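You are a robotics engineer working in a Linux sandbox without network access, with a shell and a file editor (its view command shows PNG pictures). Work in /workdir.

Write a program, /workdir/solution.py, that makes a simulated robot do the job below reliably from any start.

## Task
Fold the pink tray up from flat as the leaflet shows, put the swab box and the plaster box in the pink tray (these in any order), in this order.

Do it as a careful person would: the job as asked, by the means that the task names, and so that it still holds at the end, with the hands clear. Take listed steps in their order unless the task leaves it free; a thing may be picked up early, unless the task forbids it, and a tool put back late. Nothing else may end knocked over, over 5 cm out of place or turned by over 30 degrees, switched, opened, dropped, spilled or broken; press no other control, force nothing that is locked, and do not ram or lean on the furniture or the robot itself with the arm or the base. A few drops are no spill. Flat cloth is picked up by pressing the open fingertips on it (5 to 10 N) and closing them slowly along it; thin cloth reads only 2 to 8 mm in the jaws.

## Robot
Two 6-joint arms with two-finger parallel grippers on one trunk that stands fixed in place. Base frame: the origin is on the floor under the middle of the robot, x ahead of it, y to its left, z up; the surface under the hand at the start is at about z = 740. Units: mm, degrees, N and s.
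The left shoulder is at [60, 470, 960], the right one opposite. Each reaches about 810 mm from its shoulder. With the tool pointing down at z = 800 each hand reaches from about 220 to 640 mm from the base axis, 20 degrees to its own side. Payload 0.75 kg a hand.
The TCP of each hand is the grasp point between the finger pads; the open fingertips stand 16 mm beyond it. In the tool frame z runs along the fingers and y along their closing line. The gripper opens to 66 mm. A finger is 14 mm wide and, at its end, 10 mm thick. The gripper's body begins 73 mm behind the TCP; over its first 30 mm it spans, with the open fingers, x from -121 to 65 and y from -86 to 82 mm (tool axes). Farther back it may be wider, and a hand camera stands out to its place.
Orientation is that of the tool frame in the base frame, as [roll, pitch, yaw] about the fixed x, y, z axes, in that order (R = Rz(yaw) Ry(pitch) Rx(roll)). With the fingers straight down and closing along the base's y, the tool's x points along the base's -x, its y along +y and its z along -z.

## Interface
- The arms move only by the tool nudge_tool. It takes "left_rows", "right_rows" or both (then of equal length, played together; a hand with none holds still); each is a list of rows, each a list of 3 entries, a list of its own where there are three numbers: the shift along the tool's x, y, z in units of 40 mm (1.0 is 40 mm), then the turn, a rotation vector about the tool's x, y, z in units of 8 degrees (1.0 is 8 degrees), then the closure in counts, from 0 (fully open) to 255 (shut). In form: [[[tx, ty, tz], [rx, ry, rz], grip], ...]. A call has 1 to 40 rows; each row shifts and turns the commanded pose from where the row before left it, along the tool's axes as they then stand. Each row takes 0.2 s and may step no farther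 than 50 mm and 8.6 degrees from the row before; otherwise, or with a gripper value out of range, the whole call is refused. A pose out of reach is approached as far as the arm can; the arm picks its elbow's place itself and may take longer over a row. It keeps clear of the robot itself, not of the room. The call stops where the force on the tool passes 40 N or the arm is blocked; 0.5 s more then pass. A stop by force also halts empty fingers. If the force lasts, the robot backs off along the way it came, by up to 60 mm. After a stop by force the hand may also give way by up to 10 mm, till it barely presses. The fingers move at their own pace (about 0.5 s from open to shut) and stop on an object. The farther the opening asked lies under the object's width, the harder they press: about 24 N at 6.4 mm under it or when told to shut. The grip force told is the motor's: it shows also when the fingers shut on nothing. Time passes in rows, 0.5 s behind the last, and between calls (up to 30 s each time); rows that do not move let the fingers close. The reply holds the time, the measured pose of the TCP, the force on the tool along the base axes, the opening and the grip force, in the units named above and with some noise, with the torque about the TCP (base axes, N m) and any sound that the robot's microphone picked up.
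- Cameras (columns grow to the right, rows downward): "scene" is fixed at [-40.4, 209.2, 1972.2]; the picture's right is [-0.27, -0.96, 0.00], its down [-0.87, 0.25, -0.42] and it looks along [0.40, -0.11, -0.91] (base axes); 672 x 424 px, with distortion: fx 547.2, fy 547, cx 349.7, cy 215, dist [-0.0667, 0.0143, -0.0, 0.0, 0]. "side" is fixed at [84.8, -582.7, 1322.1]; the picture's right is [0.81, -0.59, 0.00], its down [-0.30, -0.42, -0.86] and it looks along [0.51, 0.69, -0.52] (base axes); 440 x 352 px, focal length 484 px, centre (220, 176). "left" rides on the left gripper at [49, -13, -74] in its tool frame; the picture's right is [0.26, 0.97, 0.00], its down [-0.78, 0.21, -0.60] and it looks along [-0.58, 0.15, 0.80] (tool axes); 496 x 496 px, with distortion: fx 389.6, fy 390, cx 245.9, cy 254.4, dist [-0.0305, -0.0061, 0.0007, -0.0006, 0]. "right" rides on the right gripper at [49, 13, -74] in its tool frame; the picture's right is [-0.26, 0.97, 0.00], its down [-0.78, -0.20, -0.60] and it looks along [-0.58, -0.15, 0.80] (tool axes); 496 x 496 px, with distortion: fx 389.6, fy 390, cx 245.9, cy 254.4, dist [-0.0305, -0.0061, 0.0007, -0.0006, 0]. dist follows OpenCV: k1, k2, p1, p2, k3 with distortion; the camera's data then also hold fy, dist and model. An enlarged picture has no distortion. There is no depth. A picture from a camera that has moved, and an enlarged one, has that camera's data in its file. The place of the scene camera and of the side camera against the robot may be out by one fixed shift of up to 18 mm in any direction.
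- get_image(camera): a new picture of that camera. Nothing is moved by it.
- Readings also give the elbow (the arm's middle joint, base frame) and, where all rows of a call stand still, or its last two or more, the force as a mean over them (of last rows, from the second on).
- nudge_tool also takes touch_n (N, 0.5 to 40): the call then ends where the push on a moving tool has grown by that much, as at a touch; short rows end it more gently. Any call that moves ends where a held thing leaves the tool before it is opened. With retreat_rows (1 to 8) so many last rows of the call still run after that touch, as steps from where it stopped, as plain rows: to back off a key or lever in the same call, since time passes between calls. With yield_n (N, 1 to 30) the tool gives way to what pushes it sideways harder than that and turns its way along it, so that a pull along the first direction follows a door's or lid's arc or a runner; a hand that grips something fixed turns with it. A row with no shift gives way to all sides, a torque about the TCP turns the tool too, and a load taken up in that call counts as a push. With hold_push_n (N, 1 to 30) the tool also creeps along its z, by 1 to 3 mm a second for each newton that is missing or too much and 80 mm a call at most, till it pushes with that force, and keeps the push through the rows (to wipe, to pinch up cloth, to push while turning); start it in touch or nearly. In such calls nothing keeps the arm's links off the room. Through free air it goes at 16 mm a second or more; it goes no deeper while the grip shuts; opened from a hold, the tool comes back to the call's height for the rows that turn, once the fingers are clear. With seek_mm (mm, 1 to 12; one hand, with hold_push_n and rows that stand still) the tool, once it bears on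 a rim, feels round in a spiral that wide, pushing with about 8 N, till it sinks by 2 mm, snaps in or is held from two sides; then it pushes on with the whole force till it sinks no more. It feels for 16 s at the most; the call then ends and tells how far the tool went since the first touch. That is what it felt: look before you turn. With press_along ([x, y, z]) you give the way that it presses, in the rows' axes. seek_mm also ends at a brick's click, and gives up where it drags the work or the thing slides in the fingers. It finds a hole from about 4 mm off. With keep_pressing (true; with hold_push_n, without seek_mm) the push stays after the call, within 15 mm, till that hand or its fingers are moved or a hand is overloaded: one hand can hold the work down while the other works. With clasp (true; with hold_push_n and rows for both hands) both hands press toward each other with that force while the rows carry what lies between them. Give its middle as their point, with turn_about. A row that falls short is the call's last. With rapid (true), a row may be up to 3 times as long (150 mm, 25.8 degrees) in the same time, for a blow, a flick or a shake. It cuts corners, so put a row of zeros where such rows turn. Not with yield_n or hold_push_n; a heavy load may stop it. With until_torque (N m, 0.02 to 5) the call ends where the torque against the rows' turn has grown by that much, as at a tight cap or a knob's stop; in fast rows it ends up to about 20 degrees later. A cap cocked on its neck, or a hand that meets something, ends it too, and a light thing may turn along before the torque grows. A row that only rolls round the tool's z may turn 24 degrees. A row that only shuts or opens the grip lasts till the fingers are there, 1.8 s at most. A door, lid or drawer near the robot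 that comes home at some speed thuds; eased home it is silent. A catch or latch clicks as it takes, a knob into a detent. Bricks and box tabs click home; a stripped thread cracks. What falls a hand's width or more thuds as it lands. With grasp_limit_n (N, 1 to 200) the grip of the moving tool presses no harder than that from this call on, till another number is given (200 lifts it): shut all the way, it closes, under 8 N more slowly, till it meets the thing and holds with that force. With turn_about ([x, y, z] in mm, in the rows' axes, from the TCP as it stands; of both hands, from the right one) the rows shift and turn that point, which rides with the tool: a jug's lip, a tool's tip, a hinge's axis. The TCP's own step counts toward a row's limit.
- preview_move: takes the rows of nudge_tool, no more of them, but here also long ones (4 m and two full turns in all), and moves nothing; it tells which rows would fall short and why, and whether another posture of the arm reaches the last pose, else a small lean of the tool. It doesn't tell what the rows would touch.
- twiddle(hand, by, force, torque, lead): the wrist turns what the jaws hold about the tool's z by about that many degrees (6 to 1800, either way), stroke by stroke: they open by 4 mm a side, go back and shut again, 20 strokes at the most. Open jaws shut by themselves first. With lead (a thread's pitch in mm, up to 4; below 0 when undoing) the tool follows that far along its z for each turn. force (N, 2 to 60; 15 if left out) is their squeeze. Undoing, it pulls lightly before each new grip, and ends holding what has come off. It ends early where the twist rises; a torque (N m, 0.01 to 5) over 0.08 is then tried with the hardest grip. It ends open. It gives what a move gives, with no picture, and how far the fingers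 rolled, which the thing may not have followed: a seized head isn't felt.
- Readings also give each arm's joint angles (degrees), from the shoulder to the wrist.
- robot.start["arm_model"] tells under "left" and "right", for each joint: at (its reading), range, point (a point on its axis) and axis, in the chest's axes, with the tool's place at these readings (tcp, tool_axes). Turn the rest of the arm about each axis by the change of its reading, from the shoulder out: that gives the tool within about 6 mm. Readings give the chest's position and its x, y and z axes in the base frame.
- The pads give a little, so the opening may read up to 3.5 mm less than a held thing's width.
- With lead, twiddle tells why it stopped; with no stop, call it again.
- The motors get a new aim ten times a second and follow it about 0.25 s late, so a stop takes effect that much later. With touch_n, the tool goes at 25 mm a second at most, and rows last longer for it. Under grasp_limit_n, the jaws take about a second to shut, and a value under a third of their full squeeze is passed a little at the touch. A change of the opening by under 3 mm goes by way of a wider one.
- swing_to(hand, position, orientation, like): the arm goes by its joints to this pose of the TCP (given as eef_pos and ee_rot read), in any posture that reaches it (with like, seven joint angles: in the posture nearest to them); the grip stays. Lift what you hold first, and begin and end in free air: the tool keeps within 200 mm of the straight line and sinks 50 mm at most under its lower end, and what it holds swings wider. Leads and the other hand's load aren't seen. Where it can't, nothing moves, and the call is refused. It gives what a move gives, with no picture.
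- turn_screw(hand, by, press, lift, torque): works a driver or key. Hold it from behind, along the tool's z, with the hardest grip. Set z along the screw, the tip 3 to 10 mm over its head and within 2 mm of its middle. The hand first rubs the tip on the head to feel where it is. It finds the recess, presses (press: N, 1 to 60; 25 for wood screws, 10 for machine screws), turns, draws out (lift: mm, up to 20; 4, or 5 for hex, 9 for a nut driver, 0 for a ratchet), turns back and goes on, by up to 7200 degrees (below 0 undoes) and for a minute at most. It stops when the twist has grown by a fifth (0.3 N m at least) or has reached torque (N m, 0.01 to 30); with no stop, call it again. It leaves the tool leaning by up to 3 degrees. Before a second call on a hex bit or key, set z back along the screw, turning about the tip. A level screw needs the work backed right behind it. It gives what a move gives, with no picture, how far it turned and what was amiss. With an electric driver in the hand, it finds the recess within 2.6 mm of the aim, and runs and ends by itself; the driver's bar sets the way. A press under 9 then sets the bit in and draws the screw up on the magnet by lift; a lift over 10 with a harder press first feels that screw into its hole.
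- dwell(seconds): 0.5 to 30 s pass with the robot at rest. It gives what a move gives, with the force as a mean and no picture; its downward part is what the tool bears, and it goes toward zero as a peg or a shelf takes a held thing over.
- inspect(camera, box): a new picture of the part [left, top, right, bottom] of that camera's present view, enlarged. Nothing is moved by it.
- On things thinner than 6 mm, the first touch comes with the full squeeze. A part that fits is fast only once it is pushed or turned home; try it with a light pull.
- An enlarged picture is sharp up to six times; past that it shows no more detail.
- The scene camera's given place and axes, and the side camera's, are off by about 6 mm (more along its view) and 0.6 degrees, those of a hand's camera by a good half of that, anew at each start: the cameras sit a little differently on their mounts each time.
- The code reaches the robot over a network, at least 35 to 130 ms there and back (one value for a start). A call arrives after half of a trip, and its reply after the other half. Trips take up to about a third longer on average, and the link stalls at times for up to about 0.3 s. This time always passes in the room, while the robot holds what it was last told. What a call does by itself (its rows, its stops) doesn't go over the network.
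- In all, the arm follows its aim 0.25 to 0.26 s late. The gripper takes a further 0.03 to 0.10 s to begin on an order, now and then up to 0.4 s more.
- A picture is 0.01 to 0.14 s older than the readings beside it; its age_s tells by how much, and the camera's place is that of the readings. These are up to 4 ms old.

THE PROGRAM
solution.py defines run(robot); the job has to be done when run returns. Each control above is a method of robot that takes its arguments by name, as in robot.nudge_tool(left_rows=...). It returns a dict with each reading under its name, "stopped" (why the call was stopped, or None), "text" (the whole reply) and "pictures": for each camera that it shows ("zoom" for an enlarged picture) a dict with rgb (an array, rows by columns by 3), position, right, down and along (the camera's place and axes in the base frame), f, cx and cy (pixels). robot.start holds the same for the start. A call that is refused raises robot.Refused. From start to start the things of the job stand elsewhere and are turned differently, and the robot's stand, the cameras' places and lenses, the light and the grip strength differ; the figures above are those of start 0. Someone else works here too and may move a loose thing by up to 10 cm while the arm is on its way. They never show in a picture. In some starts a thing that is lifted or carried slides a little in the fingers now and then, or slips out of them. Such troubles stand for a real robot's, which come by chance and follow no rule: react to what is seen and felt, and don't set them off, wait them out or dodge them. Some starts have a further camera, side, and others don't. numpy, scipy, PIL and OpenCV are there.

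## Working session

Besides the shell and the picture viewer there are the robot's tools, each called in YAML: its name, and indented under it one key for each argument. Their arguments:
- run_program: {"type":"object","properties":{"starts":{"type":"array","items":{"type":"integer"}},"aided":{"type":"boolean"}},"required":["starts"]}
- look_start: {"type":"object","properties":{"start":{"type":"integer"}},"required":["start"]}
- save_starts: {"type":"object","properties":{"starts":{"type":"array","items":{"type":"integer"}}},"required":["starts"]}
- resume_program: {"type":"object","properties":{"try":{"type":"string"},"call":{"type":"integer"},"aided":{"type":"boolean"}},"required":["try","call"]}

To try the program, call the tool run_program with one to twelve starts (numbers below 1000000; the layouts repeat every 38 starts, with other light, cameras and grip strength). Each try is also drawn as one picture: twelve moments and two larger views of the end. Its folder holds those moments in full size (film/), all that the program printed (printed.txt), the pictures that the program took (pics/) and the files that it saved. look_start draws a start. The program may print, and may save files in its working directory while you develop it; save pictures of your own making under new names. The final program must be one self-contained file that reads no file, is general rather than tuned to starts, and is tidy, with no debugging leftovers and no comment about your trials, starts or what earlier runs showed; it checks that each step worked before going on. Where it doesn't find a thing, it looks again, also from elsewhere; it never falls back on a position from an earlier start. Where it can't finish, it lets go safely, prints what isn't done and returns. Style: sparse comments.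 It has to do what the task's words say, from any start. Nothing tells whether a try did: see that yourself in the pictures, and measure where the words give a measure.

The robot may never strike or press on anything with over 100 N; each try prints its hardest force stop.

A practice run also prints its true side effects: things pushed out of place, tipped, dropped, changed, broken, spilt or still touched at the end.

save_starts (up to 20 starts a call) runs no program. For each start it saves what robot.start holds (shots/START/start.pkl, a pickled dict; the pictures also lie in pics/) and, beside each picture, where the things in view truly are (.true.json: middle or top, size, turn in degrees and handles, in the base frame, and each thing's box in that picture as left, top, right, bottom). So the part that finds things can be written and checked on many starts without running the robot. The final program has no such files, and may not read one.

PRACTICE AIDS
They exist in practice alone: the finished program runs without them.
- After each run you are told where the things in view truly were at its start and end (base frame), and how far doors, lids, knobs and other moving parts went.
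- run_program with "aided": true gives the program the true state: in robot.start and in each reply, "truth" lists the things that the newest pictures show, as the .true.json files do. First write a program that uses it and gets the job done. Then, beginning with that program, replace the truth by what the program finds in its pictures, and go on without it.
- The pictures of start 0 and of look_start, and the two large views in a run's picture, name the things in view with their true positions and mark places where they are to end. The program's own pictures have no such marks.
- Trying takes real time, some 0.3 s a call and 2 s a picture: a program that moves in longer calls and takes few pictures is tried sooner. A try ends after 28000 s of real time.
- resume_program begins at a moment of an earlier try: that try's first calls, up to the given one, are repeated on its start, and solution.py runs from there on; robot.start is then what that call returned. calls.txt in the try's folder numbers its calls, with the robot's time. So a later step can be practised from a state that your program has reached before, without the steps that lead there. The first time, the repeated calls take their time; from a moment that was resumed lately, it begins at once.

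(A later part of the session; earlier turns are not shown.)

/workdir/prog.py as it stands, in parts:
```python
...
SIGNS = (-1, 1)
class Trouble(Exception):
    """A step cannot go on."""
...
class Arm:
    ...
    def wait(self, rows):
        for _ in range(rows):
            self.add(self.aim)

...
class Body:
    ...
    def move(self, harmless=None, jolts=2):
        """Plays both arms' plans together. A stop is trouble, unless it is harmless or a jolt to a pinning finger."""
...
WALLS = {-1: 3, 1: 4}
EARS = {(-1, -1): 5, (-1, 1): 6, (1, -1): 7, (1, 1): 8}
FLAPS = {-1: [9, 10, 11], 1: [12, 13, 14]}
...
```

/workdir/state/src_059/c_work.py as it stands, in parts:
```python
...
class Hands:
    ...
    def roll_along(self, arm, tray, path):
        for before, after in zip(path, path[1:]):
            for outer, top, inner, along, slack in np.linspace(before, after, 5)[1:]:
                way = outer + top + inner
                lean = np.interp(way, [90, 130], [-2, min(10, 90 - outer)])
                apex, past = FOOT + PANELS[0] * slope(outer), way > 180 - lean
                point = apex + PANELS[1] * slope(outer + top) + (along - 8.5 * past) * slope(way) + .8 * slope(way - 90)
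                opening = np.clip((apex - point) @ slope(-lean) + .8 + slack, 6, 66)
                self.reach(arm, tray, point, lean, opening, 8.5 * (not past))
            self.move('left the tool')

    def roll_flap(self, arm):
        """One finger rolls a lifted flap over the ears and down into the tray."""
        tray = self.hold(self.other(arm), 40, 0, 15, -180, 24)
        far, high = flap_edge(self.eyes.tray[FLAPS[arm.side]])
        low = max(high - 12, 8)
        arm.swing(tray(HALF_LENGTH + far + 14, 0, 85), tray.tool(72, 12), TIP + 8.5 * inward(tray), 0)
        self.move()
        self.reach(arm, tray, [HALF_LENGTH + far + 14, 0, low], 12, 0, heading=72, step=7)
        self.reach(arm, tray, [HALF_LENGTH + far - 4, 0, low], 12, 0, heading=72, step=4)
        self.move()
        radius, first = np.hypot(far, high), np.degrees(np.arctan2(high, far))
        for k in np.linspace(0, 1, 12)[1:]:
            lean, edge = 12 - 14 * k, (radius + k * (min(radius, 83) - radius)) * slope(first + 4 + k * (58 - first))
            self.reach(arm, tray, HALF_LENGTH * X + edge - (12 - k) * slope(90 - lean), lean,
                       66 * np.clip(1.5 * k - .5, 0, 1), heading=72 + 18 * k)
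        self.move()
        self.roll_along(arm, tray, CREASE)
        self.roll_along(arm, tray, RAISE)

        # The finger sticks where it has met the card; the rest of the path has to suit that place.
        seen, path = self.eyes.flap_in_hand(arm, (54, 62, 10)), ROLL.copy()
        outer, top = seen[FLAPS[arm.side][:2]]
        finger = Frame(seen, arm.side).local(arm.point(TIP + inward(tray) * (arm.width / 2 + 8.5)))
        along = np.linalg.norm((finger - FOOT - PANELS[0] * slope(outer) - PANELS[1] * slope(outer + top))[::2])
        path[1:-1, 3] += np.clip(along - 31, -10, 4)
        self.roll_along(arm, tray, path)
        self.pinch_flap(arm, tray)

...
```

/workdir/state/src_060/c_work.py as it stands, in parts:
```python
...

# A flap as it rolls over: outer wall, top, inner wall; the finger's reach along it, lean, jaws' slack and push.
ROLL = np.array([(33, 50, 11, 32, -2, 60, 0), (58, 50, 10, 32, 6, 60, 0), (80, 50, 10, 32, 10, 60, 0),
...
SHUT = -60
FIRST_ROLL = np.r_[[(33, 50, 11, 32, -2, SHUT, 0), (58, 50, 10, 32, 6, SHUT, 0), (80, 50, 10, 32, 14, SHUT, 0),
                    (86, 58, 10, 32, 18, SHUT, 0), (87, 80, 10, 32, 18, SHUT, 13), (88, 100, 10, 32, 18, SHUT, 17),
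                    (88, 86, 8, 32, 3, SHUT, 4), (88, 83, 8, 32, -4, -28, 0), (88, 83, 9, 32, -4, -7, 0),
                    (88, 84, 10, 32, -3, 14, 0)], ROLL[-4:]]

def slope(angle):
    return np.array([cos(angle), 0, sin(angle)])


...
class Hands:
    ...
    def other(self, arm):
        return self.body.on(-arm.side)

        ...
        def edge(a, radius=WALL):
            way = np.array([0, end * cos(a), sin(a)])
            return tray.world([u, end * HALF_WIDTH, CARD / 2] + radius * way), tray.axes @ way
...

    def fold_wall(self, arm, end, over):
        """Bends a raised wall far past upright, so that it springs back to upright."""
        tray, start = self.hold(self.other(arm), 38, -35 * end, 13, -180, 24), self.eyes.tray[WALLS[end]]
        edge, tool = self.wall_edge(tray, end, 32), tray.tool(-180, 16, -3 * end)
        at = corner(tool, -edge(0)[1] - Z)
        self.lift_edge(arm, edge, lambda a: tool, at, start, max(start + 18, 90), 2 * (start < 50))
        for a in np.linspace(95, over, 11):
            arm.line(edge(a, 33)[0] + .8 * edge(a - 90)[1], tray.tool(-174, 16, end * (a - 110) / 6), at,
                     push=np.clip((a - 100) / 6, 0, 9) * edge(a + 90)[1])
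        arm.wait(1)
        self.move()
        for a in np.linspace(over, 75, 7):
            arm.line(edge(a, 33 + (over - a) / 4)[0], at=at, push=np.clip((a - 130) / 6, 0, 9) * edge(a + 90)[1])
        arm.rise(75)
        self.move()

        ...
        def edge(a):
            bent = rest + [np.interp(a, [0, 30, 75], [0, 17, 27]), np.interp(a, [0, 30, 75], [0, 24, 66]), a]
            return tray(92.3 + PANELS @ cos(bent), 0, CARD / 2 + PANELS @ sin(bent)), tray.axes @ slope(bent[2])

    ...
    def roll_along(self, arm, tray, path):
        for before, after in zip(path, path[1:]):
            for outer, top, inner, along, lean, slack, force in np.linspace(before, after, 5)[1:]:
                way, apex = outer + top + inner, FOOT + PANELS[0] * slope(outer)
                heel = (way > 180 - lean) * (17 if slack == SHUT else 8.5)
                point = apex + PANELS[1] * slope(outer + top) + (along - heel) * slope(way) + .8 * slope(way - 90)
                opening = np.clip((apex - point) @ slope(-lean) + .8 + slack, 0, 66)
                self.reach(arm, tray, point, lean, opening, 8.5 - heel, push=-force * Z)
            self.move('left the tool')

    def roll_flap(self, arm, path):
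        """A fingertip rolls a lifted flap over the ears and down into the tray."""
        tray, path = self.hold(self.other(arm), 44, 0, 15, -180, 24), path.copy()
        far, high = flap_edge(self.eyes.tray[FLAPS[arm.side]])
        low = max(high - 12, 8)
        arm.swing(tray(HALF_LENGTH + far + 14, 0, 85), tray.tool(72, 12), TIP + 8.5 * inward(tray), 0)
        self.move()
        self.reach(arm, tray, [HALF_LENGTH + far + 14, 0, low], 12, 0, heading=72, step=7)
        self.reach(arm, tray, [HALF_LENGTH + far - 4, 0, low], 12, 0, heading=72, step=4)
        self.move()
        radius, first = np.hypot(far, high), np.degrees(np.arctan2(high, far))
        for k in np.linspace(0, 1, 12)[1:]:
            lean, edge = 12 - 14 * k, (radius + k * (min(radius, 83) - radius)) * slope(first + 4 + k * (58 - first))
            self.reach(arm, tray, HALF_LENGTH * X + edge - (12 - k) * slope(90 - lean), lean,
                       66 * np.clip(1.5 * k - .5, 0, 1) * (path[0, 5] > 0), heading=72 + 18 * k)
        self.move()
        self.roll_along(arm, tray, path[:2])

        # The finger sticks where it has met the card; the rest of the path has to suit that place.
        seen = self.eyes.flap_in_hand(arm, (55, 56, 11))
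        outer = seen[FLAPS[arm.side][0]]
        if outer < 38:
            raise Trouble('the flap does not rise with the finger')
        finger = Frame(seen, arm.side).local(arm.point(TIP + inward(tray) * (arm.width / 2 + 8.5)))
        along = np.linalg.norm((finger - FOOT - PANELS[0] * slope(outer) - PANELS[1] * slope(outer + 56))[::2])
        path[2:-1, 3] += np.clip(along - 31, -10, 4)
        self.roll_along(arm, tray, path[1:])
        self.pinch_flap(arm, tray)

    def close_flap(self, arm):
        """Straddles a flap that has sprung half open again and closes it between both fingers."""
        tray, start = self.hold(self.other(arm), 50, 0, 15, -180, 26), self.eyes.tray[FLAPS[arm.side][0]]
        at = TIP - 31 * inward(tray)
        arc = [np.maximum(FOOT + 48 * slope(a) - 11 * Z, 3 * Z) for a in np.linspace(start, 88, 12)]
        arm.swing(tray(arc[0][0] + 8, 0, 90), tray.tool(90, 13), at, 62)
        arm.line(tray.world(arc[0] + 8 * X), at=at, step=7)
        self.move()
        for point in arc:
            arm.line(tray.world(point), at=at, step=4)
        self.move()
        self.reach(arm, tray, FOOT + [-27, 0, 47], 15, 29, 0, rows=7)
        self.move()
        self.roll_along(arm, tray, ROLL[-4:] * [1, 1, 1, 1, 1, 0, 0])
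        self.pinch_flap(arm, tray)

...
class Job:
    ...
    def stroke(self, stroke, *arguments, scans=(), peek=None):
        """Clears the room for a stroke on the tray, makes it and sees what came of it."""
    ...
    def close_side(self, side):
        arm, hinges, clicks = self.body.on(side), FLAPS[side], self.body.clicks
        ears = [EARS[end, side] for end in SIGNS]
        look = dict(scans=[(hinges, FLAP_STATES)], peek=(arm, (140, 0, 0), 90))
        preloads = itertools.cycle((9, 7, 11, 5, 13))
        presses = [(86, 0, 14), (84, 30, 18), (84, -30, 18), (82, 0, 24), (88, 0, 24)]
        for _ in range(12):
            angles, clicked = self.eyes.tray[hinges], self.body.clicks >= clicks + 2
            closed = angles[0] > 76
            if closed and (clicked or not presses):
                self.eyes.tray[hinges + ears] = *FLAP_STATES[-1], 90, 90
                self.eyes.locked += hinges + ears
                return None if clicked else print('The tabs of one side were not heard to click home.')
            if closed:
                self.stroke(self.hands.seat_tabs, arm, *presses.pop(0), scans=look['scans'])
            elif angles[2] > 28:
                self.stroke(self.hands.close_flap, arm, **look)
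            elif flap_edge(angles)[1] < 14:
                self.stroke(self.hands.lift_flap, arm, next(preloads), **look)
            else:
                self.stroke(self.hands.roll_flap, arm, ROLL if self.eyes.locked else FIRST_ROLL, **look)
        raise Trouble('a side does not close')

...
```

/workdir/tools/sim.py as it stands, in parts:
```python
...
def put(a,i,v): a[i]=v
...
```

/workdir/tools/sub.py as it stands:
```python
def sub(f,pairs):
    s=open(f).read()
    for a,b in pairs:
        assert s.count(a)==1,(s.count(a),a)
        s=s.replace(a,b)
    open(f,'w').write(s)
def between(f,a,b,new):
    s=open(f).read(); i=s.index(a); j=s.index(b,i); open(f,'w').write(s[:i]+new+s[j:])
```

```bash
cd /workdir && cat tools/build.sh; cat solution.py; cat tools/sub.py; sed -n 338,358p src/c_work.py; cat tools/sim.py | head -150
```

```text
#!/bin/bash
# build.sh -> prog.py ; build.sh dev -> solution.py wraps prog with logging ; build.sh final -> solution.py = prog.py
cd /workdir; (cat src/a_core.py; echo; echo; cat src/b_see.py; echo; echo; cat src/c_work.py) > prog.py
[ "$1" = final ] && cp prog.py solution.py
[ "$1" = dev ] && (cat prog.py; echo; echo "import sys; sys.path.insert(0,'/workdir'); import spy; run=spy.wrap(globals())") > solution.py
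true
"""Folds the pink tray from its flat blank and packs the two boxes into it."""
import itertools
import re

import cv2
import numpy as np
from scipy import ndimage
from scipy.spatial.transform import Rotation

TABLE = 740.
X, Y, Z = np.eye(3)
TCP, TIP = 0 * Z, 16 * Z
SIGNS = (-1, 1)


class Trouble(Exception):
    """A step cannot go on."""


class OutOfReach(Trouble):
    pass


def turn(degrees):
    return Rotation.from_rotvec(np.radians(degrees)).as_matrix()


def turn_of(matrix):
    return np.degrees(Rotation.from_matrix(matrix).as_rotvec())


def sin(degrees):
    return np.sin(np.radians(degrees))


def cos(degrees):
    return np.cos(np.radians(degrees))


def about_y(a):
    return np.array([[cos(a), 0, sin(a)], [0, 1, 0], [-sin(a), 0, cos(a)]])


def about_z(a):
    return np.array([[cos(a), -sin(a), 0], [sin(a), cos(a), 0], [0, 0, 1]])


def unit(vector):
    return vector / np.linalg.norm(vector)


class Frame:
    """A place on the table with axes u and v. Side -1 mirrors u, so that one stroke serves both arms."""

    def __init__(self, pose, side=1):
        self.pose, self.side = np.array(pose[:3], float), side
        self.origin = np.array([pose[0], pose[1], TABLE])
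        self.axes = about_z(pose[2]) * [side, 1, 1]

    def __call__(self, *point):
        return self.world(np.array(point, float))

    def world(self, points):
        return self.origin + points @ self.axes.T

    def local(self, points):
        return (points - self.origin) @ self.axes

    def tool(self, heading, lean_u=0, lean_v=0):
        """Fingers down, camera side toward heading, wrist leaning by so many degrees."""
        return self.axes @ turn([-lean_v, lean_u, 0]) @ about_z(heading) * [1, -self.side, -1]


def corner(tool, toward=-Z):
    """The corner or edge of the shut fingertips that lies farthest toward a direction."""
    return TIP + np.clip(toward @ tool * 30, -1, 1) * [6.5, 8.5, 0]


# ---------------------------------------------------------------- arms

UPPER_ARM, FOREARM, HAND = np.array([59.5, 0, 300]), 300., 199.8
LOWEST = np.array([-170, -100, 16, -150, 6, -171])
HIGHEST = np.array([170, 67, 172, 150, 122, 171])
GIVE = np.array([.34, .16, .16, .9, .29, 1.8])
PLAY = np.array([.08, .85, .2, .2, .25, .2])
DRAG = np.array([.07, .16, .2, .08, .12, .05])
HAND_BODY = np.array([(x, y, -78) for x in range(-130, 81, 15) for y in range(-90, 91, 15) if min(abs(x), abs(y)) < 36])


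def chain(q):
    """Joint places and axes, TCP and tool axes, all from the shoulder."""
    waist = about_z(q[0])
    upper = waist @ about_y(q[1])
    fore = upper @ about_y(q[2])
    rolled = fore @ about_z(q[3])
    tool = rolled @ about_y(q[4]) @ about_z(q[5])
    elbow = upper @ UPPER_ARM
    wrist = elbow + FOREARM * fore[:, 2]
    places = np.array([0 * Z, 0 * Z, elbow, elbow, wrist, wrist])
    axes = np.array([Z, waist[:, 1], waist[:, 1], fore[:, 2], rolled[:, 1], tool[:, 2]])
    return places, axes, wrist + HAND * tool[:, 2], tool


def joints_for(tcp, tool):
    wrist = tcp - HAND * tool[:, 2]
    upper = np.linalg.norm(UPPER_ARM)
    bend = (wrist @ wrist - upper ** 2 - FOREARM ** 2) / (2 * upper * FOREARM)
    bend = np.degrees(np.arccos(np.clip(bend, -1, 1)))
    waist, slope, inner, crank = np.degrees(np.arctan2(
        [wrist[1], np.hypot(*wrist[:2]), FOREARM * sin(bend), UPPER_ARM[0]],
        [wrist[0], wrist[2], upper + FOREARM * cos(bend), UPPER_ARM[2]]))
    m = (about_z(waist) @ about_y(slope - inner + bend)).T @ tool
    hand = np.arctan2([m[1, 2], np.hypot(m[0, 2], m[1, 2]), m[2, 1]], [m[0, 2], m[2, 2], -m[2, 0]])
    return np.r_[waist, slope - inner - crank, bend + crank, np.degrees(hand)]


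def torques(q, force, torque=np.zeros(3)):
    places, axes, tcp, _ = chain(q)
    return np.cross(axes, tcp - places) @ force / 1000 + axes @ torque


def weight_torques(q):
    places, axes, _, tool = chain(q)
    masses = ((8, places[2] / 2, 1), (7.5, (places[2] + places[4]) / 2, 2), (10, places[4] + 110 * tool[:, 2], 4))
    arms = sum(n * (np.arange(6) <= last)[:, None] * (middle - places) for n, middle, last in masses)
    return (axes * np.cross(arms, -Z)).sum(1) / 1000


class Arm:
    """Plans in true coordinates and offsets joint errors, play and softness in its commands."""

    def __init__(self, name, reply):
        self.name = name
        self.side = -1 if name == 'left' else 1
        self.shoulder = np.array(reply['chest position']) + [60, -470 * self.side, 0]
        self.gaze = np.array(reply['pictures'][name]['along'])
        self.errors = np.zeros(21)
        self.play, self.slack, self.plan = PLAY.copy(), np.zeros(6), []
        self.pin, self.woods = None, []
        self.read(reply)
        self.gaze = self.gaze @ self.read_pose[1]
        self.command = self.sent = self.aim = self.q
        self.bend = np.zeros(6)
        self.opening, self.push = self.told = self.width, np.zeros(3)

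    def read(self, reply):
        get = lambda key: np.array(reply[f'{self.name}_{key}'], float)
        self.read_pose = get('eef_pos'), Rotation.from_euler('xyz', get('ee_rot'), degrees=True).as_matrix()
        self.q = joints_for(self.read_pose[0] - self.shoulder, self.read_pose[1])
        self.force, self.torque, self.width = get('contact_force'), get('ft_torque'), float(get('width'))

    def pose(self, q=None, errors=None):
        q = self.q if q is None else q
        e = self.errors if errors is None else errors
        tcp, tool = chain(q + e[:6] + e[6:12] * weight_torques(q))[2:]
        return self.shoulder + e[12:15] + tcp, tool

    def point(self, at=TIP, q=None):
        tcp, tool = self.pose(q)
        return tcp + tool @ at

    def solve(self, point, tool, at=TIP, give=22):
        """Joint angles; where the arm is too short the wrist leans up to give degrees toward the shoulder."""
        e = self.errors
        axis = unit(np.cross(point - self.shoulder, Z))
        for lean in np.arange(0, give + .1, .25):
            leaning = turn(lean * axis) @ tool
            q = joints_for(point - leaning @ at - self.shoulder - e[12:15], leaning)
            q = q - e[:6] - e[6:12] * weight_torques(q)
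            if q[1] < HIGHEST[1] - 2 and q[2] > LOWEST[2] + 5:
                break
        return q

    def outline(self, point, tool):
        """Points that stand for the gripper and the forearm."""
        places, _, tcp, tool = chain(self.solve(point, tool))
        links = np.linspace(tcp, places[4], 8), np.linspace(places[4], places[2], 8)
        return self.shoulder + np.concatenate([tcp + HAND_BODY @ tool.T, *links])

    def reaches(self, q, margin=0):
        return bool((q > LOWEST + margin).all() and (q < HIGHEST - margin).all())

    def add(self, q, opening=None, push=None):
        if not self.reaches(q):
            raise OutOfReach(f'the {self.name} hand cannot reach its work')
        self.aim = q
        self.opening = self.opening if opening is None else opening
        self.push = self.push if push is None else np.array(push, float)
        self.plan.append((q, self.opening, self.push))

    def line(self, point=None, tool=None, at=TIP, opening=None, push=None, step=20, rows=1):
        start, before, opened, pushed = self.point(at, self.aim), self.pose(self.aim)[1], self.opening, self.push
        shift = 0 * start if point is None else point - start
        spin = 0 * start if tool is None else turn_of(before.T @ tool)
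        more = 0 * start if push is None else push - pushed
        rows = int(np.ceil(max(rows, np.linalg.norm(shift) / step, np.linalg.norm(spin) / 5, np.linalg.norm(more) / 4)))
        for k in np.arange(1, rows + 1) / rows:
            self.add(self.solve(start + k * shift, before @ turn(k * spin), at),
                     None if opening is None else opened + k * (opening - opened), pushed + k * more)

    def swing(self, point, tool, at=TIP, opening=None):
        """A quick straight move through free air; the hand turns the way its joints allow."""
        start, first, last = self.point(at, self.aim), self.aim, self.solve(point, tool, at)
        change = np.abs(last - first)
        rows = int(np.ceil(max(1, np.linalg.norm(point - start) / 28, change[:3].max() / 4, change.max() / 6)))
        for k in np.arange(1, rows + 1) / rows:
            between = self.pose(first + k * (last - first))[1]
            self.add(self.solve(start + k * (point - start), between, at), opening, 0 * Z)

    def rise(self, height, step=15):
        point, self.pin = self.point(q=self.aim), None
        if self.push.any():
            point = self.point()
            self.line(point, push=self.push * Z, rows=2)
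            self.line(point + Z, push=0 * Z, rows=3)
        if point[2] < TABLE + height:
            self.line(np.r_[point[:2], TABLE + height], step=step)

    def wait(self, rows):
        for _ in range(rows):
            self.add(self.aim)

    def row(self, q, opening, push):
        bend = GIVE * torques(q, push)
        loading = (bend - self.bend) * (np.abs(bend) > np.abs(self.bend))
        self.slack = np.clip(self.slack + (q - self.sent + loading) / (.3 if push.any() else .12), -1, 1)
        self.sent, self.bend, self.told = q, bend, (opening, push)
        command = q + bend + (self.play + DRAG) * self.slack
        place, axes = chain(self.command)[2:]
        while True:
            tcp, tool = chain(command)[2:]
            shift, spin = (tcp - place) @ axes / 40, turn_of(axes.T @ tool) / 8
            if np.linalg.norm(shift) < 1.2 and np.linalg.norm(spin) < 1.05:
                break
            command = command + .1 * (self.command - command)
        self.command = command
        return [shift.tolist(), spin.tolist(), int(np.clip(round(255 * (1 - opening / 66)), 0, 255))]

    def forget(self):
        """Drops what is planned but not yet sent."""
        self.plan = []
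        self.aim, self.opening, self.push = self.sent, *self.told

    def learn(self, cut_short):
        if cut_short:
            self.command = self.sent = self.q
            self.slack, self.bend, self.told = np.zeros(6), np.zeros(6), (self.told[0], np.zeros(3))
            self.forget()
        if cut_short or self.push.any():
            return
        bent = GIVE * torques(self.q, self.force, self.torque)
        miss = (self.q - bent - self.command + self.play * self.slack) / (1 + (bent / .4) ** 2)
        self.command = self.command + .3 * miss
        self.play = np.clip(self.play - .1 * miss * self.slack, 0, 1.5)


class Body:
    def __init__(self, robot):
        self.robot, self.clicks = robot, 0
        self.arms = Arm('left', robot.start), Arm('right', robot.start)

    def on(self, side):
        return self.arms[int(side > 0)]

    def call(self, control, **arguments):
        try:
            reply = getattr(self.robot, control)(**arguments)
        except self.robot.Refused as refusal:
            raise Trouble(f'{control} was refused ({refusal})')
        self.clicks += sum(line.count('click') for line in reply['text'].splitlines() if line.startswith('heard'))
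        return reply

    def move(self, harmless=None, jolts=2):
        """Plays both arms' plans together. A stop is trouble, unless it is harmless or a jolt to a pinning finger."""
        busy = [arm for arm in self.arms if arm.plan]
        length = max((len(arm.plan) for arm in busy), default=0)
        plans = {arm: arm.plan + arm.plan[-1:] * (length - len(arm.plan)) for arm in busy}
        for arm in busy:
            arm.plan = []
        for first in range(0, length, 40):
            rows = {f'{arm.name}_rows': [arm.row(*step) for step in plans[arm][first:first + 40]] for arm in busy}
            reply = self.call('nudge_tool', **rows)
            cut_short = reply['stopped'] or ('out of reach' in reply['text'] and 'out of reach')
            for arm in self.arms:
                arm.read(reply)
                if reply['stopped'] or arm in busy:
                    arm.learn(cut_short)
            if not cut_short:
                continue
            holder = next((arm for arm in self.arms if arm.pin), None)
            if holder and jolts:
                for share in .25, .5, .75, 1:
                    holder.add(holder.pin[0], 0, share * holder.pin[1])
                self.move(jolts=0)
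                jolt = re.search(rf'row (\d+) \({holder.name} hand\): the force', cut_short)
                if jolt and holder not in busy:
                    for step in plans[busy[0]][first + int(jolt[1]) - 1:]:
                        busy[0].add(*step)
                    return self.move(harmless, jolts - 1)
            if harmless and harmless in cut_short:
                return False
            raise Trouble(f'a move was cut short ({cut_short})')
        return True


# ---------------------------------------------------------------- shapes

CARD, WALL = 1.6, 47.2
HALF_LENGTH, HALF_WIDTH, EAR_HINGE, INSIDE = 90.8, 61., 88.4, 85.
PANELS = np.array([46.9, 4.8, 46.3])
EAR = np.array([(0, 2.5), (0, 45.6), (32.6, 43.6), (57.5, 30), (57.5, 6.3), (53.6, 2.5)])
FLAP = [np.array(half + [(r, -v) for r, v in half[::-1]]) for half in (
    [(0, 62.5), (46.9, 62.5)], [(0, 60), (4.8, 59)],
    [(0, 59), (46.3, 55.7), (46.3, 44), (48.3, 42.5), (48.3, 22.5), (46.3, 21)])]
QUARTER = np.array([(0, 108.2), (89, 108.2), (89, 106.6), (121, 104.6), (145.9, 91), (145.9, 67.3), (142, 63.5),
                    (138.7, 63.5), (138.7, 59), (188.8, 55.7), (188.8, 44.5), (190.8, 42.5), (190.8, 22.5),
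                    (188.8, 20.5), (188.8, 0)])
SLOT = np.array([(84.8, 19.7), (84.8, 45.4), (88.5, 45.4), (88.5, 19.7), (84.8, 19.7)])
OUTLINE = np.concatenate([np.stack([loop[:-1], loop[1:]], 1) for u in SIGNS for v in SIGNS
                          for loop in ((QUARTER * [u, v])[::u * v], (SLOT * [u, v])[::u * v])])
SQUARE = np.array([(1, 1, 0), (1, -1, 0), (-1, -1, 0), (-1, 1, 0)])

# A tray is x, y, yaw and its hinges; ends are -1 (front) and 1 (back), sides -1 (left) and 1 (right).
WALLS = {-1: 3, 1: 4}
EARS = {(-1, -1): 5, (-1, 1): 6, (1, -1): 7, (1, 1): 8}
FLAPS = {-1: [9, 10, 11], 1: [12, 13, 14]}
LEAST = np.r_[[-np.inf] * 3, 0, 0, [-50] * 4, np.zeros(6)]
FLAP_STATES = [(a, 2 * a, 0) for a in range(0, 22, 2)] + [
    (30, 50, 5), (30, 70, 30), (50, 55, 10), (50, 80, 45), (70, 60, 15), (70, 90, 45), (85, 95, 55), (88, 55, 123),
    (50, 40, 65), (30, 130, 30), (90, 88, 92)]

# A box is x, y, yaw and its size as it lies.
BOXES = ('swab box', 'plaster box')
SIZES = [(54, 86, 36), (36, 86, 54), (36, 54, 86)]
ON_RIM = (54, 86, 72)


def tray_shape(tray):
    """The card's faces and the cut edges that may face up."""
< truncated lines 346-1340 >
...roke(self.hands.roll_flap, arm, ROLL if self.eyes.locked else FIRST_ROLL, **look)
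        raise Trouble('a side does not close')

    def fold(self):
        self.eyes.park()
        self.eyes.find_tray()
        self.eyes.gauge()
        for arm in self.body.arms:
            any(self.eyes.calibrate(arm, False) for _ in range(2))
        self.eyes.survey()
        self.choose_bench()
        for arm in self.body.arms:
            for _ in range(3):
                self.bring_to_bench()
                if self.eyes.calibrate(arm, True):
                    break
            else:
                raise Trouble(f'the {arm.name} camera does not make out the blank')
        self.bench[0] = BENCH_X + np.mean([arm.errors[12] for arm in self.body.arms])
        self.bring_to_bench()
        for end in SIGNS:
            self.raise_wall(end)
        for side, end in itertools.product((1, -1), repeat=2):
            self.tuck_ear(side, end)
        for _ in range(3):
            self.stroke(self.hands.straighten, self.lifter)
            if min(self.eyes.tray[list(WALLS.values())]) > 78:
                break
        for side in self.lifter.side, -self.lifter.side:
            self.close_side(side)

    def stowed(self, name):
        box = self.eyes.boxes[name]
        return box[5] != ON_RIM[2] and self.eyes.within(footprint(box), 8).all()

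    def slots(self, name):
        """Where along the tray a box and the fingers round it have room."""
        other = next(key for key in BOXES if key != name)
        if not self.stowed(other):
            return [-38, 38]
        u = Frame(self.eyes.tray).local(footprint(self.eyes.boxes[other]))[:, 0]
        gaps = (-INSIDE, u.min()), (u.max(), INSIDE)
        return [(low + high) / 2 for low, high in gaps if high - low > self.eyes.boxes[name][3] + 24]

    def grasps(self, name, box):
        """Ways to take a box and set it into the tray, each with its cost."""
        fingers = Frame(box).world(np.array(list(itertools.product((-47, -40, -33, 33, 40, 47), (-11, 11), [0]))))
        if box[5] < ON_RIM[2] and self.taken(fingers, name).any():
            return
        for arm, way, slot in itertools.product(self.body.arms, SIGNS, self.slots(name)):
            for lean in range(0, 36, 5):
                poses = self.hands.grasp_poses(box, way, lean, slot)
                joints = [arm.solve(*pose, give=7) for pose in poses]
                if all(arm.reaches(q, 2) for q in joints):
                    tilts = [np.linalg.norm(turn_of(arm.pose(q)[1].T @ tool)) for q, (_, tool) in zip(joints, poses)]
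                    cost = lean + 3 * sum(tilts) + self.eyes.risk(*poses[0]) + 12 * (slot * arm.side < 0)
                    yield cost + self.distrust(arm, poses[0][1]), arm, way, lean, slot

    def pack(self):
        self.look_round()
        for _ in range(12):
            outside = [name for name in BOXES if not self.stowed(name)]
            self.to_do = [f'packing the {name}' for name in outside]
            if not outside:
                return
            names = outside if self.slots(outside[0]) else [name for name in BOXES if name not in outside]
            ways = [(cost, name, *way) for name in names for cost, *way in self.grasps(name, self.eyes.boxes[name])]
            best = min(ways, key=lambda way: way[0], default=[np.inf])
            if best[0] > EASY and any(self.shift_box(name, lambda box: any(
                    way[0] < EASY - 8 for way in self.grasps(name, box))) for name in names):
                continue
            if not ways:
                break
            _, name, arm, *grasp = best
            if self.attempt(self.hands.pack, name, arm, *grasp):
                self.eyes.fallen.add(name)
                self.failures.append((arm, self.hands.grasp_poses(self.eyes.boxes[name], *grasp)[0][1]))
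            self.look_round()
        raise Trouble('a box cannot be brought into the tray')


def run(robot):
    job = Job(robot)
    try:
        job.fold()
        job.to_do.pop(0)
        job.pack()
        print('The tray is folded and holds both boxes.')
    except Trouble as trouble:
        print(f'Stopped because {trouble}. Not done: {", ".join(job.to_do)}.')
        try:
            job.hands.let_go()
        except Trouble as trouble:
            print(f'At the end {trouble}.')

import sys; sys.path.insert(0,'/workdir'); import spy; run=spy.wrap(globals())
def sub(f,pairs):
    s=open(f).read()
    for a,b in pairs:
        assert s.count(a)==1,(s.count(a),a)
        s=s.replace(a,b)
    open(f,'w').write(s)
def between(f,a,b,new):
    s=open(f).read(); i=s.index(a); j=s.index(b,i); open(f,'w').write(s[:i]+new+s[j:])
            return box
        raise Trouble(f'the {name} is not where it was')

    def slide_box(self, name, arm, tool, goal, on_blank):
        box = self.eyes.boxes[name]
        if on_blank:
            self.hold(self.other(arm), *ASIDE[:2], 17, *ASIDE[2:])
        seen = self.hover(arm, name, Frame(box)(0, 0, box[5]), tool)
        top = Frame(seen)(0, 0, box[5]) - 8 * unit(Frame(goal).origin - Frame(box).origin)
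        arm.line(top + 25 * Z, at=corner(tool), opening=0, rows=4)
        arm.line(top + 5 * Z, at=corner(tool), step=6)
        self.move()
        self.press([arm], 7, box[5])
        self.slide([arm], box, goal, 7)

    def grasp_poses(self, box, way, lean, slot):
        box_frame, tray, height = Frame(box), Frame(self.eyes.tray), box[5] - GRIP_DEPTH
        return ((box_frame(0, 0, height), box_frame.tool(90 * way, 0, lean * way)),
                (tray(slot, 0, height + CARD), tray.tool(-90, 0, -lean)))

    def lower(self, arm, point, tool, short=GRIP_DEPTH + 3):
"""mock robot with drawn pictures and scripted folding: checks code paths, reach and clearances. sim.py N [N..]"""
import sys,os,pickle,runpy; sys.path[:0]=['/workdir','/workdir/tools']
import cv2; cv2.setNumThreads(1)
import prog,spy,tru
from prog import *
from scipy.spatial import cKDTree
def cloud(side):
    B=[((-25,25),(-65-side,65+side),(-103,-73)),((-121,0),(-27,27),(-130,-73)),((30,65),(-25,25),(-100,-70)),((-30,30),(-40,40),(-200,-100)),((-20,20),(-20-side*1.5,20+side*1.5),(-70,-35))]
    return np.concatenate([np.stack(np.meshgrid(*[np.linspace(*r,max(2,int((r[1]-r[0])/12)+1)) for r in b]),-1).reshape(-1,3) for b in B])
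CL,CO=cloud(0),cloud(21)
def gap(P,b,z0=0):
    l=Frame(b).local(P)-[0,0,(b[5]+z0)/2]; return (np.abs(l)-np.r_[b[3:5],b[5]-z0]/2).max(1).min()
class Mock:
    Refused=RuntimeError
    def __init__(s,n):
        s.rng=np.random.default_rng(n); s.start=pickle.load(open(f'/workdir/shots/{n}/start.pkl','rb')); th={}
        for k in(n%38+76,n%38+38,n%38,n): th.update(tru.things(k))
        c,y=tru.frame(th); s.tray=np.r_[c,y,np.zeros(12)]; s.boxes={b:np.r_[th[b]['centre'][:2],th[b]['yaw'],54,86,36] for b in BOXES}
        P=[t['centre'] for k,t in th.items() if 'pack' in k and t['yaw']>0]
        bx,by=th['sale burst']['centre'][:2] if 'sale burst' in th else (max(P,key=lambda p:p[1])[0]+53,max(P,key=lambda p:p[1])[1]+745) if P else (530,325)
        s.obst={'burst':(np.r_[bx,by,0,4,112,137],40,(200,170,20)),'stand':(np.r_[bx,by,0,30,30,20],0,(90,70,30)),'tile':(np.r_[bx-193,by+27,0,5,36,64],0,(200,200,200)),'pack':(np.r_[bx-53,by-795,4,44,184,72],0,(30,30,30))}
        s.foot=bx+143; s.err=s.rng.normal(0,1,3)*[12,12,8]; s.n=0; s.held={}
        s.P={h:Arm(h,s.start).read_pose for h in('left','right')}; s.now=dict(s.P); s.r={k:v for k,v in s.start.items() if k!='pictures'}; s.eff={h:Arm(h,s.start).q for h in s.P}
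        s.mount={h:((s.start['pictures'][h]['position']-s.P[h][0])@s.P[h][1],s.P[h][1].T@np.stack([s.start['pictures'][h][k] for k in('right','down','along')],1)) for h in s.P}
        s.worst={}; s.name=''; s.heard=''
    def truth(s):
        T=[dict(name='pink tray',centre=[*s.tray[:2],741],yaw=s.tray[2],tilt=0)]+[dict(name='pink tray '+n,now=a) for n,a in zip(spy.N,s.tray[3:])]
        return T+[dict(name=n,centre=[*b[:2],758],yaw=b[2],tilt=0) for n,b in s.boxes.items()]
    def near(s,what,d):
        if d<s.worst.get(what,(999,))[0]: s.worst[what]=(d,s.name,s.n)
    def nudge_tool(s,**k):
        if len(k)==1 and s.name and s.rng.random()<.02:
            o='left' if 'right_rows' in k else 'right'; s.P=dict(s.now); s.n+=1; return dict(s.r,stopped=f'stopped in row 1 ({o} hand): the force on the tool passed its limit at 40 N',text='stopped')
        s.n+=1; r=dict(s.r); r['text']=s.heard; s.heard=''; n=max(len(k.get(h+'_rows',[])) for h in s.P); assert 1<=n<=40; r['time']=r['time']+.2*n+.6
        for i in range(n):
            C={}
            for h in s.P:
                sh=np.array([60,470 if h=='left' else -470,960.]); w=r[h+'_width']
                if h+'_rows' in k:
                    t,o,g=k[h+'_rows'][i]; p,R=s.P[h]; assert np.linalg.norm(t)<=1.25 and np.linalg.norm(o)<=1.075; s.P[h]=(p+R@np.array(t)*40,R@turn(np.array(o)*8)); w=66*(1-g/255)
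                    c=joints_for(s.P[h][0]-sh,s.P[h][1]); s.eff[h]=np.clip(s.eff[h],c-PLAY-DRAG,c+PLAY+DRAG)
                p,R=chain(s.eff[h])[2:]; p=p+sh; tip=p+R@corner(R); floor=741.6; T=Frame(s.tray).local(tip); side=1 if T[0]>0 else -1
                if w<3 and abs(abs(T[0])-88)<14 and abs(T[1])<60 and s.tray[FLAPS[side]].sum()>200: floor=788
                for name,b in s.boxes.items():
                    l=Frame(b).local(p+R@TIP)
                    if (abs(l[:2])<b[3:5]/2).all() and h not in s.held:
                        if w<3 and l[2]>15: floor=776
                        elif w<53<r[h+'_width'] and l[2]<30: s.held[h]=name
                if h in s.held:
                    s.boxes[s.held[h]][:3]=*(p+R@TIP)[:2],np.degrees(np.arctan2(R[1,1],R[0,1]))
                    if w>55: del s.held[h]
                    w=max(w,53.5)
                f=max(0,floor-tip[2]); p=p+f*Z; s.now[h]=p,R; r[h+'_width']=w
                r[h+'_eef_pos']=p; r[h+'_ee_rot']=Rotation.from_matrix(R).as_euler('xyz',degrees=True); r[h+'_contact_force']=f*1.6*Z; r[h+'_ft_torque']=0*Z; C[h]=P=p+(CO if w>30 else CL)@R.T
                s.near('plate',np.maximum(P[:,0]-160,P[:,2]-833).min()); s.near('leaflet',((s.foot+(P[:,2]-740)*.727-P[:,0])*.81).min())
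                for o,(b,z0,_) in s.obst.items(): s.near(o,gap(P,b,z0))
                for b in s.boxes.values():
                    if s.name not in('pack','slide_box'): s.near('box',gap(np.r_[P,p+np.array([(x,y*(w/2+8.5+(16-z)*.25),z) for x in(-7,7) for y in SIGNS for z in(16,0,-16)])@R.T],b))
                if s.name in('pack','slide_box') and s.tray[3]>45: s.near('tray',gap(P[:-60],np.r_[s.tray[:3],182,122,48]))
            s.near('hands',cKDTree(C['left']).query(C['right'],distance_upper_bound=80)[0].min())
        r['truth']=s.truth(); s.r=r; return r
    def draw(s,c,size,place):
        im=np.full((*size,3),45,np.uint8); A=np.stack([c[k] for k in('right','down','along')],1)
        def px(P):
            d=(np.array(P,float)-place)@A; o=[]
            for a,b in zip(d,np.roll(d,-1,0)):
                if a[2]>20: o.append(a)
                if (a[2]>20)!=(b[2]>20): o.append(a+(b-a)*(20-a[2])/(b[2]-a[2]))
            d=np.array(o).reshape(-1,3); return np.round((d[:,:2]/d[:,2:]*c['f']+[c['cx'],c['cy']]).clip(-2e4,2e4)*16).astype(np.int32)
        def fill(P,col):
            q=px(P)
            if len(q): cv2.fillPoly(im,[q],col,cv2.LINE_AA,4)
        fill([(s.foot-423,-900,740),(s.foot-423,900,740),(900,900,740),(900,-900,740)],(125,100,66)); fill([(s.foot,-300,740),(s.foot,300,740),(s.foot+193,300,1005),(s.foot+193,-300,1005)],(170,170,170))
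        for b,z0,col in s.obst.values():
            for F in box_shape(b)[0]: fill(np.maximum(F,[-1e3,-1e3,740+z0]),col)
        faces,cuts=tray_shape(s.tray)
        for F in faces: fill(F+.8*Z,(150,107,111))
        for u,v in itertools.product(SIGNS,SIGNS):
            if s.tray[FLAPS[u]].sum()<10: fill(Frame(s.tray).world(np.c_[SLOT*[u,v],[1.6]*5]),(125,100,66))
        for F in cuts:
            if F[0,2]>760:
                q=px(F)
                if len(q): cv2.polylines(im,[q[:len(F)]],False,(80,57,59),1,cv2.LINE_AA,4)
        for (n,b),col in zip(s.boxes.items(),((88,120,92),(165,110,58))):
            for F in box_shape(b)[0]: fill(F,col)
        s.n+=1; return dict(c,rgb=im)
    def get_image(s,camera):
        c={k:v for k,v in s.start['pictures'][camera].items() if k not in('dist','fy')}; size=c['rgb'].shape[:2]; place=c['position']+s.err
        if camera!='scene':
            p,R=s.now[camera]; place=c['position']=p+R@s.mount[camera][0]; c['right'],c['down'],c['along']=(R@s.mount[camera][1]).T
        return dict(text='',stopped=None,truth=s.truth(),pictures={camera:s.draw(c,size,place)})
    def inspect(s,camera,box):
        c={k:v for k,v in s.start['pictures'][camera].items() if k not in('dist','fy')}; H,W=c['rgb'].shape[:2]; k=min(W/(box[2]-box[0]),H/(box[3]-box[1]))
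        c.update(f=c['f']*k,cx=(c['cx']-box[0])*k,cy=(c['cy']-box[1])*k)
        return dict(text='',stopped=None,truth=s.truth(),pictures={'zoom':s.draw(c,(int((box[3]-box[1])*k),int((box[2]-box[0])*k)),c['position']+s.err)})
M=None
def script(name,effect):
    old=getattr(Hands,name)
    def new(h,*a):
        M.name=name; before=h.eyes.tray.copy(); boxes={n:b.copy() for n,b in h.eyes.boxes.items()}
        try: old(h,*a)
        finally: M.name='' if name!='slide_box' else name
        effect(M.tray,before,boxes,*a)
        if name not in('pack','slide_box','drag'): M.tray[0]+=1.2
    new.__name__=name; setattr(Hands,name,new)
def put(a,i,v): a[i]=v
luck=lambda:M.rng.random()<.8
script('drag',lambda t,b,B,goal:put(t,slice(0,3),t[:3]+goal-b[:3]))
script('slide_box',lambda t,b,B,n,arm,tool,goal,*o:put(M.boxes[n],slice(0,2),M.boxes[n][:2]+goal[:2]-B[n][:2]))
script('lift_wall',lambda t,b,B,arm,end,p:luck() and put(t,WALLS[end],33))
script('fold_wall',lambda t,b,B,arm,end,o:put(t,[WALLS[end],EARS[end,1],EARS[end,-1]],(83,-30,-30)))
script('fold_ear',lambda t,b,B,arm,end,o:put(t,EARS[end,arm.side],90))
script('straighten',lambda *a:0); script('pack',lambda *a:0)
script('lift_flap',lambda t,b,B,arm,p:luck() and put(t,FLAPS[arm.side],(7,14,0)))
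script('roll_flap',lambda t,b,B,arm,p:put(t,FLAPS[arm.side],(51,45,62)))
script('close_flap',lambda t,b,B,arm:put(t,FLAPS[arm.side],(90,86,94))); script('seat_tabs',lambda *a:setattr(M,'heard','heard: click, click'))
fih=Eyes.flap_in_hand
def fih2(e,arm,a):
    put(M.tray,FLAPS[arm.side],(55,56,11)); return fih(e,arm,a)
Eyes.flap_in_hand=fih2
if __name__=='__main__':
    run=spy.wrap(vars(prog))
    for n in map(int,sys.argv[1:]):
        os.makedirs(f'/tmp/sim/{n}',exist_ok=True); os.chdir(f'/tmp/sim/{n}'); M=Mock(n); run(M); L=open('log.txt').read()
        print(n,*[l[:110] for l in L.split('\n') if l.startswith(('bench','Stopped','END')) or ': ' in l and 'TEXT' not in l],f"slides {L.count('slide_box')} drags {L.count(' drag ')}",*[f'{k} {d:.0f} {w}' for k,(d,w,c) in M.worst.items() if d<{'box':4,'plate':10}.get(k,12)],sep=' | ',flush=True)
```

```bash
cd /workdir
python3 - <<'E'
import sys; sys.path.insert(0,'tools')
from sub import *
f='src/c_work.py'
between(f,"# A flap as it rolls over","def slope(",'''# A flap as it rolls over: outer wall, top, inner wall; the finger's reach along it, its lean and the jaws' slack.
ROLL = np.array([(33, 50, 11, 32, -2, 60), (58, 50, 10, 32, 6, 60), (80, 50, 10, 32, 10, 60),
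                 (88, 58, 10, 32, 2, 60), (89, 80, 11, 32, 1, 30), (89, 97, 16, 32, 1, 12),
                 (89, 103, 30, 33, 1, 4), (90, 102, 45, 40, 0, 1), (89, 100, 56, 49, 1, 0)], float)


''')
sub(f,[("lean, slack, force in np","lean, slack in np"),
("heel = (way > 180 - lean) * (17 if slack == SHUT else 8.5)","heel = 8.5 * (way > 180 - lean)"),
("slope(-lean) + .8 + slack, 0, 66)","slope(-lean) + .8 + slack, 6, 66)"),
("8.5 - heel, push=-force * Z)","8.5 - heel)"),
("def roll_flap(self, arm, path):","def roll_flap(self, arm):"),
("-180, 24), path.copy()","-180, 24), ROLL.copy()"),
(" * (path[0, 5] > 0), heading",", heading"),
("ROLL[-4:] * [1, 1, 1, 1, 1, 0, 0]","ROLL[-4:] * [1, 1, 1, 1, 1, 0]"),
("arm, ROLL if self.eyes.locked else FIRST_ROLL, **look","arm, **look"),
("def fold_wall(self, arm, end, over):","def fold_wall(self, arm, end, over, seconds=4):"),
("""9) * edge(a + 90)[1])
        arm.wait(1)
        self.move()
        for a in np.linspace(over, 75, 7):""","""9) * edge(a + 90)[1])
        arm.wait(1)
        self.move()
        arm.wait(5 * seconds)
        self.move()
        for a in np.linspace(over, 75, 7):"""),
])
sub('tools/sim.py',[("lambda t,b,B,arm,p:put(t,FLAPS[arm.side],(51,45,62))","lambda t,b,B,arm:put(t,FLAPS[arm.side],(51,45,62))")])
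E
tools/build.sh dev
cat >> solution.py <<'E'
import os
def raise_wall(self, end):
    n=int(re.search(r'start(\d+)',os.getcwd())[1])
    hinge, ears = WALLS[end], [EARS[end, side] for side in SIGNS]
    scans = [(hinge, np.arange(0, 111, 5))]
    peek = self.hands.other(self.lifter), (90, 60 * end, 0), -15
    preloads = itertools.cycle((4, 6, 3, 8, 5, 1) if end > 0 else (12, 10, 13, 8, 11, 6))
    for _ in range(5):
        if self.eyes.tray[hinge]<19: self.stroke(self.hands.lift_wall, self.lifter, end, next(preloads), scans=scans, peek=peek)
    for s in {(3,-1):(3,3,0),(3,1):(8,0,8),(9,-1):(0,0,12),(9,1):(20,0,0)}[n,end]:
        self.stroke(self.hands.fold_wall, self.lifter, end, 178 if end>0 else 168, s, scans=scans + [(ears, [(a, a) for a in range(-40, 11, 8)])])
    if end>0: raise Trouble('end of test')
Job.raise_wall=raise_wall
E
```

```text
(no output)
```

run_program:
  starts: [3,9]
  aided: true

```text
start 3: the program ran to its end; ended at 471 s after 173 calls; force stops 2, the hardest at 40 N; side effects: none; picture: runs/061_start3/film.png
truly, at the start (base frame, mm): pink tray middle [364.0, -29.0, 741.0], turned -122.0 degrees; swab box middle [549.0, 246.0, 758.0], turned 117.0 degrees; pink tray inside top [368.0, -31.0, 742.0], turned -122.0 degrees; plaster box middle [580.0, 50.0, 758.0], turned 173.0 degrees; pink tray right outer wall middle [304.0, -126.0, 741.0], turned to 0.0 degrees (shut 90.0, open 0.0); pink tray right wall top middle [290.0, -148.0, 741.0], turned to 0.0 degrees (shut 90.0, open 0.0); pink tray right back ear middle [374.0, -171.0, 741.0], turned to 0.0 degrees (shut 90.0, open 0.0); pink tray back wall middle [436.0, -74.0, 741.0], turned to -0.0 degrees (shut 90.0, open 0.0); pink tray right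 inner wall middle [276.0, -170.0, 741.0], turned to 0.0 degrees (shut 90.0, open 0.0); pink tray right front ear middle [233.0, -83.0, 741.0], turned to 0.0 degrees (shut 90.0, open 0.0); pink tray front wall middle [293.0, 16.0, 741.0], turned to 0.0 degrees (shut 90.0, open 0.0); pink tray left outer wall middle [425.0, 68.0, 741.0], turned to 0.0 degrees (shut 90.0, open 0.0); pink tray left front ear middle [355.0, 113.0, 741.0], turned to 0.0 degrees (shut 90.0, open 0.0); pink tray left back ear middle [496.0, 24.0, 741.0], turned to 0.0 degrees (shut 90.0, open 0.0); black travel pack middle [427.0, -320.0, 776.0], turned 94.0 degrees; pink tray left inner wall middle [452.0, 111.0, 741.0], turned to 0.0 degrees (shut 90.0, open 0.0)
truly, at the end (base frame, mm): pink tray middle [402.0, 52.0, 741.0], turned -94.0 degrees; swab box middle [549.0, 246.0, 758.0], turned 117.0 degrees; pink tray inside top [406.0, 51.0, 742.0], turned -94.0 degrees; plaster box middle [580.0, 50.0, 758.0], turned 173.0 degrees; yellow lane ticket middle [287.0, -402.0, 766.0], turned -90.0 degrees; figure two tile middle [287.0, 452.0, 776.0], turned -90.0 degrees; black lane ticket middle [287.0, -478.0, 766.0], turned -90.0 degrees; yellow travel pack middle [422.0, -435.0, 776.0], turned -85.0 degrees; figure seven tile middle [287.0, 519.0, 776.0], turned -90.0 degrees; sale burst middle [480.0, 425.0, 812.0], turned -90.0 degrees; black travel pack middle [427.0, -320.0, 776.0], turned 94.0 degrees; figure zero tile middle [287.0, 587.0, 776.0], turned -90.0 degrees; blue travel pack middle [527.0, -435.0, 776.0], turned -94.0 degrees; pink tray left front ear middle [331.0, 165.0, 763.0], turned to -43.9 degrees (shut 90.0, open 0.0); pink tray left inner wall middle [415.0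, 217.0, 741.0], turned to 0.1 degrees (shut 90.0, open 0.0); white travel pack middle [532.0, -320.0, 776.0], turned -87.0 degrees
truly, parts that move: pink tray right outer wall turns from 90 (shut) to 0 (open) degrees: 0 at the start, -0.1 to 0.9 on the way, 0.9 at the end; pink tray right wall top turns from 90 (shut) to 0 (open) degrees: 0 at the start, 0 to 0.1 on the way, -0 at the end; pink tray right back ear turns from 90 (shut) to 0 (open) degrees: 0 at the start, -79.3 to 0 on the way, -44.4 at the end; pink tray back wall turns from 90 (shut) to 0 (open) degrees: -0 at the start, -0 to 163.4 on the way, 96.9 at the end; pink tray right inner wall turns from 90 (shut) to 0 (open) degrees: 0 at the start, -0.1 to 0 on the way, -0.1 at the end; pink tray right front ear turns from 90 (shut) to 0 (open) degrees: 0 at the start, -80.3 to 0 on the way, -43.9 at the end; pink tray front wall turns from 90 (shut) to 0 (open) degrees: 0 at the start, 0 to 164.1 on the way, 88.8 at the end; pink tray left outer wall turns from 90 (shut) to 0 (open) degrees: 0 at the start, 0 to 0.3 on the way, 0.3 at the end

start 9: the program ran to its end; ended at 528 s after 190 calls; force stops 2, the hardest at 40 N; side effects: none; picture: runs/061_start9/film.png
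truly, at the start (base frame, mm): pink tray middle [388.0, -63.0, 741.0], turned -84.0 degrees; swab box middle [555.0, 19.0, 758.0], turned -125.0 degrees; pink tray inside top [392.0, -63.0, 742.0], turned -84.0 degrees; plaster box middle [556.0, -103.0, 758.0], turned -127.0 degrees; sale burst middle [480.0, 225.0, 812.0], turned -90.0 degrees; pink tray right outer wall middle [400.0, -177.0, 741.0], turned to 0.0 degrees (shut 90.0, open 0.0); pink tray right wall top middle [403.0, -203.0, 741.0], turned to 0.0 degrees (shut 90.0, open 0.0); pink tray right inner wall middle [405.0, -228.0, 741.0], turned to 0.0 degrees (shut 90.0, open 0.0); pink tray right front ear middle [317.0, -187.0, 741.0], turned to 0.0 degrees (shut 90.0, open 0.0); pink tray left inner wall middle [370.0, 101.0, 741.0], turned to 0.0 degrees (shut 90.0, open 0.0); pink tray left wall top middle [373.0, 76.0, 741.0], turned to 0.0 degrees (shut 90.0, open 0.0); pink tray right back ear middle [482.0, -169.0, 741.0], turned to 0.0 degrees (shut 90.0, open 0.0); pink tray left outer wall middle [375.0, 51.0, 741.0], turned to 0.0 degrees (shut 90.0, open 0.0); pink tray left front ear middle [293.0, 42.0, 741.0], turned to 0.0 degrees (shut 90.0, open 0.0); figure two tile middle [287.0, 252.0, 776.0], turned -90.0 degrees; pink tray front wall middle [303.0, -72.0, 741.0], turned to 0.0 degrees (shut 90.0, open 0.0)
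truly, at the end (base frame, mm): pink tray middle [395.0, -98.0, 741.0], turned -85.0 degrees; swab box middle [555.0, 19.0, 758.0], turned -125.0 degrees; pink tray inside top [399.0, -98.0, 742.0], turned -85.0 degrees; plaster box middle [576.0, -154.0, 758.0], turned -128.0 degrees; figure zero tile middle [287.0, 387.0, 776.0], turned -90.0 degrees; figure seven tile middle [287.0, 319.0, 776.0], turned -90.0 degrees; figure two tile middle [287.0, 252.0, 776.0], turned -90.0 degrees; figure rail middle [392.0, 420.0, 759.0], turned -88.0 degrees; black travel pack middle [427.0, -520.0, 776.0], turned 94.0 degrees; yellow lane ticket middle [287.0, -602.0, 766.0], turned -90.0 degrees; pink tray right front ear middle [326.0, -211.0, 765.0], turned to -46.9 degrees (shut 90.0, open 0.0); pink tray right inner wall middle [408.0, -263.0, 741.0], turned to -0.0 degrees (shut 90.0, open 0.0); sale burst middle [480.0, 225.0, 812.0], turned -90.0 degrees; pink tray right wall top middle [406.0, -238.0, 741.0], turned to -0.0 degrees (shut 90.0, open 0.0); sign foot middle [507.0, 420.0, 754.0], turned -90.0 degrees; pink tray right outer wall middle [404.0, -212.0, 741.0], turned to 0.0 degrees (shut 90.0, open 0.0)
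truly, parts that move: pink tray right outer wall turns from 90 (shut) to 0 (open) degrees: 0 at the start, 0 to 0.1 on the way, 0 at the end; pink tray right wall top turns from 90 (shut) to 0 (open) degrees: 0 at the start, 0 to 0.1 on the way, -0 at the end; pink tray right inner wall turns from 90 (shut) to 0 (open) degrees: 0 at the start, 0 to 0 on the way, -0 at the end; pink tray right front ear turns from 90 (shut) to 0 (open) degrees: 0 at the start, -82 to 0 on the way, -46.9 at the end; pink tray left inner wall turns from 90 (shut) to 0 (open) degrees: 0 at the start, 0 to 0 on the way, -0 at the end; pink tray left wall top turns from 90 (shut) to 0 (open) degrees: 0 at the start, 0 to 0 on the way, 0 at the end; pink tray right back ear turns from 90 (shut) to 0 (open) degrees: 0 at the start, -80.1 to 0.2 on the way, -40.6 at the end; pink tray left outer wall turns from 90 (shut) to 0 (open) degrees: 0 at the start, 0 to 0.5 on the way, 0.2 at the end
```

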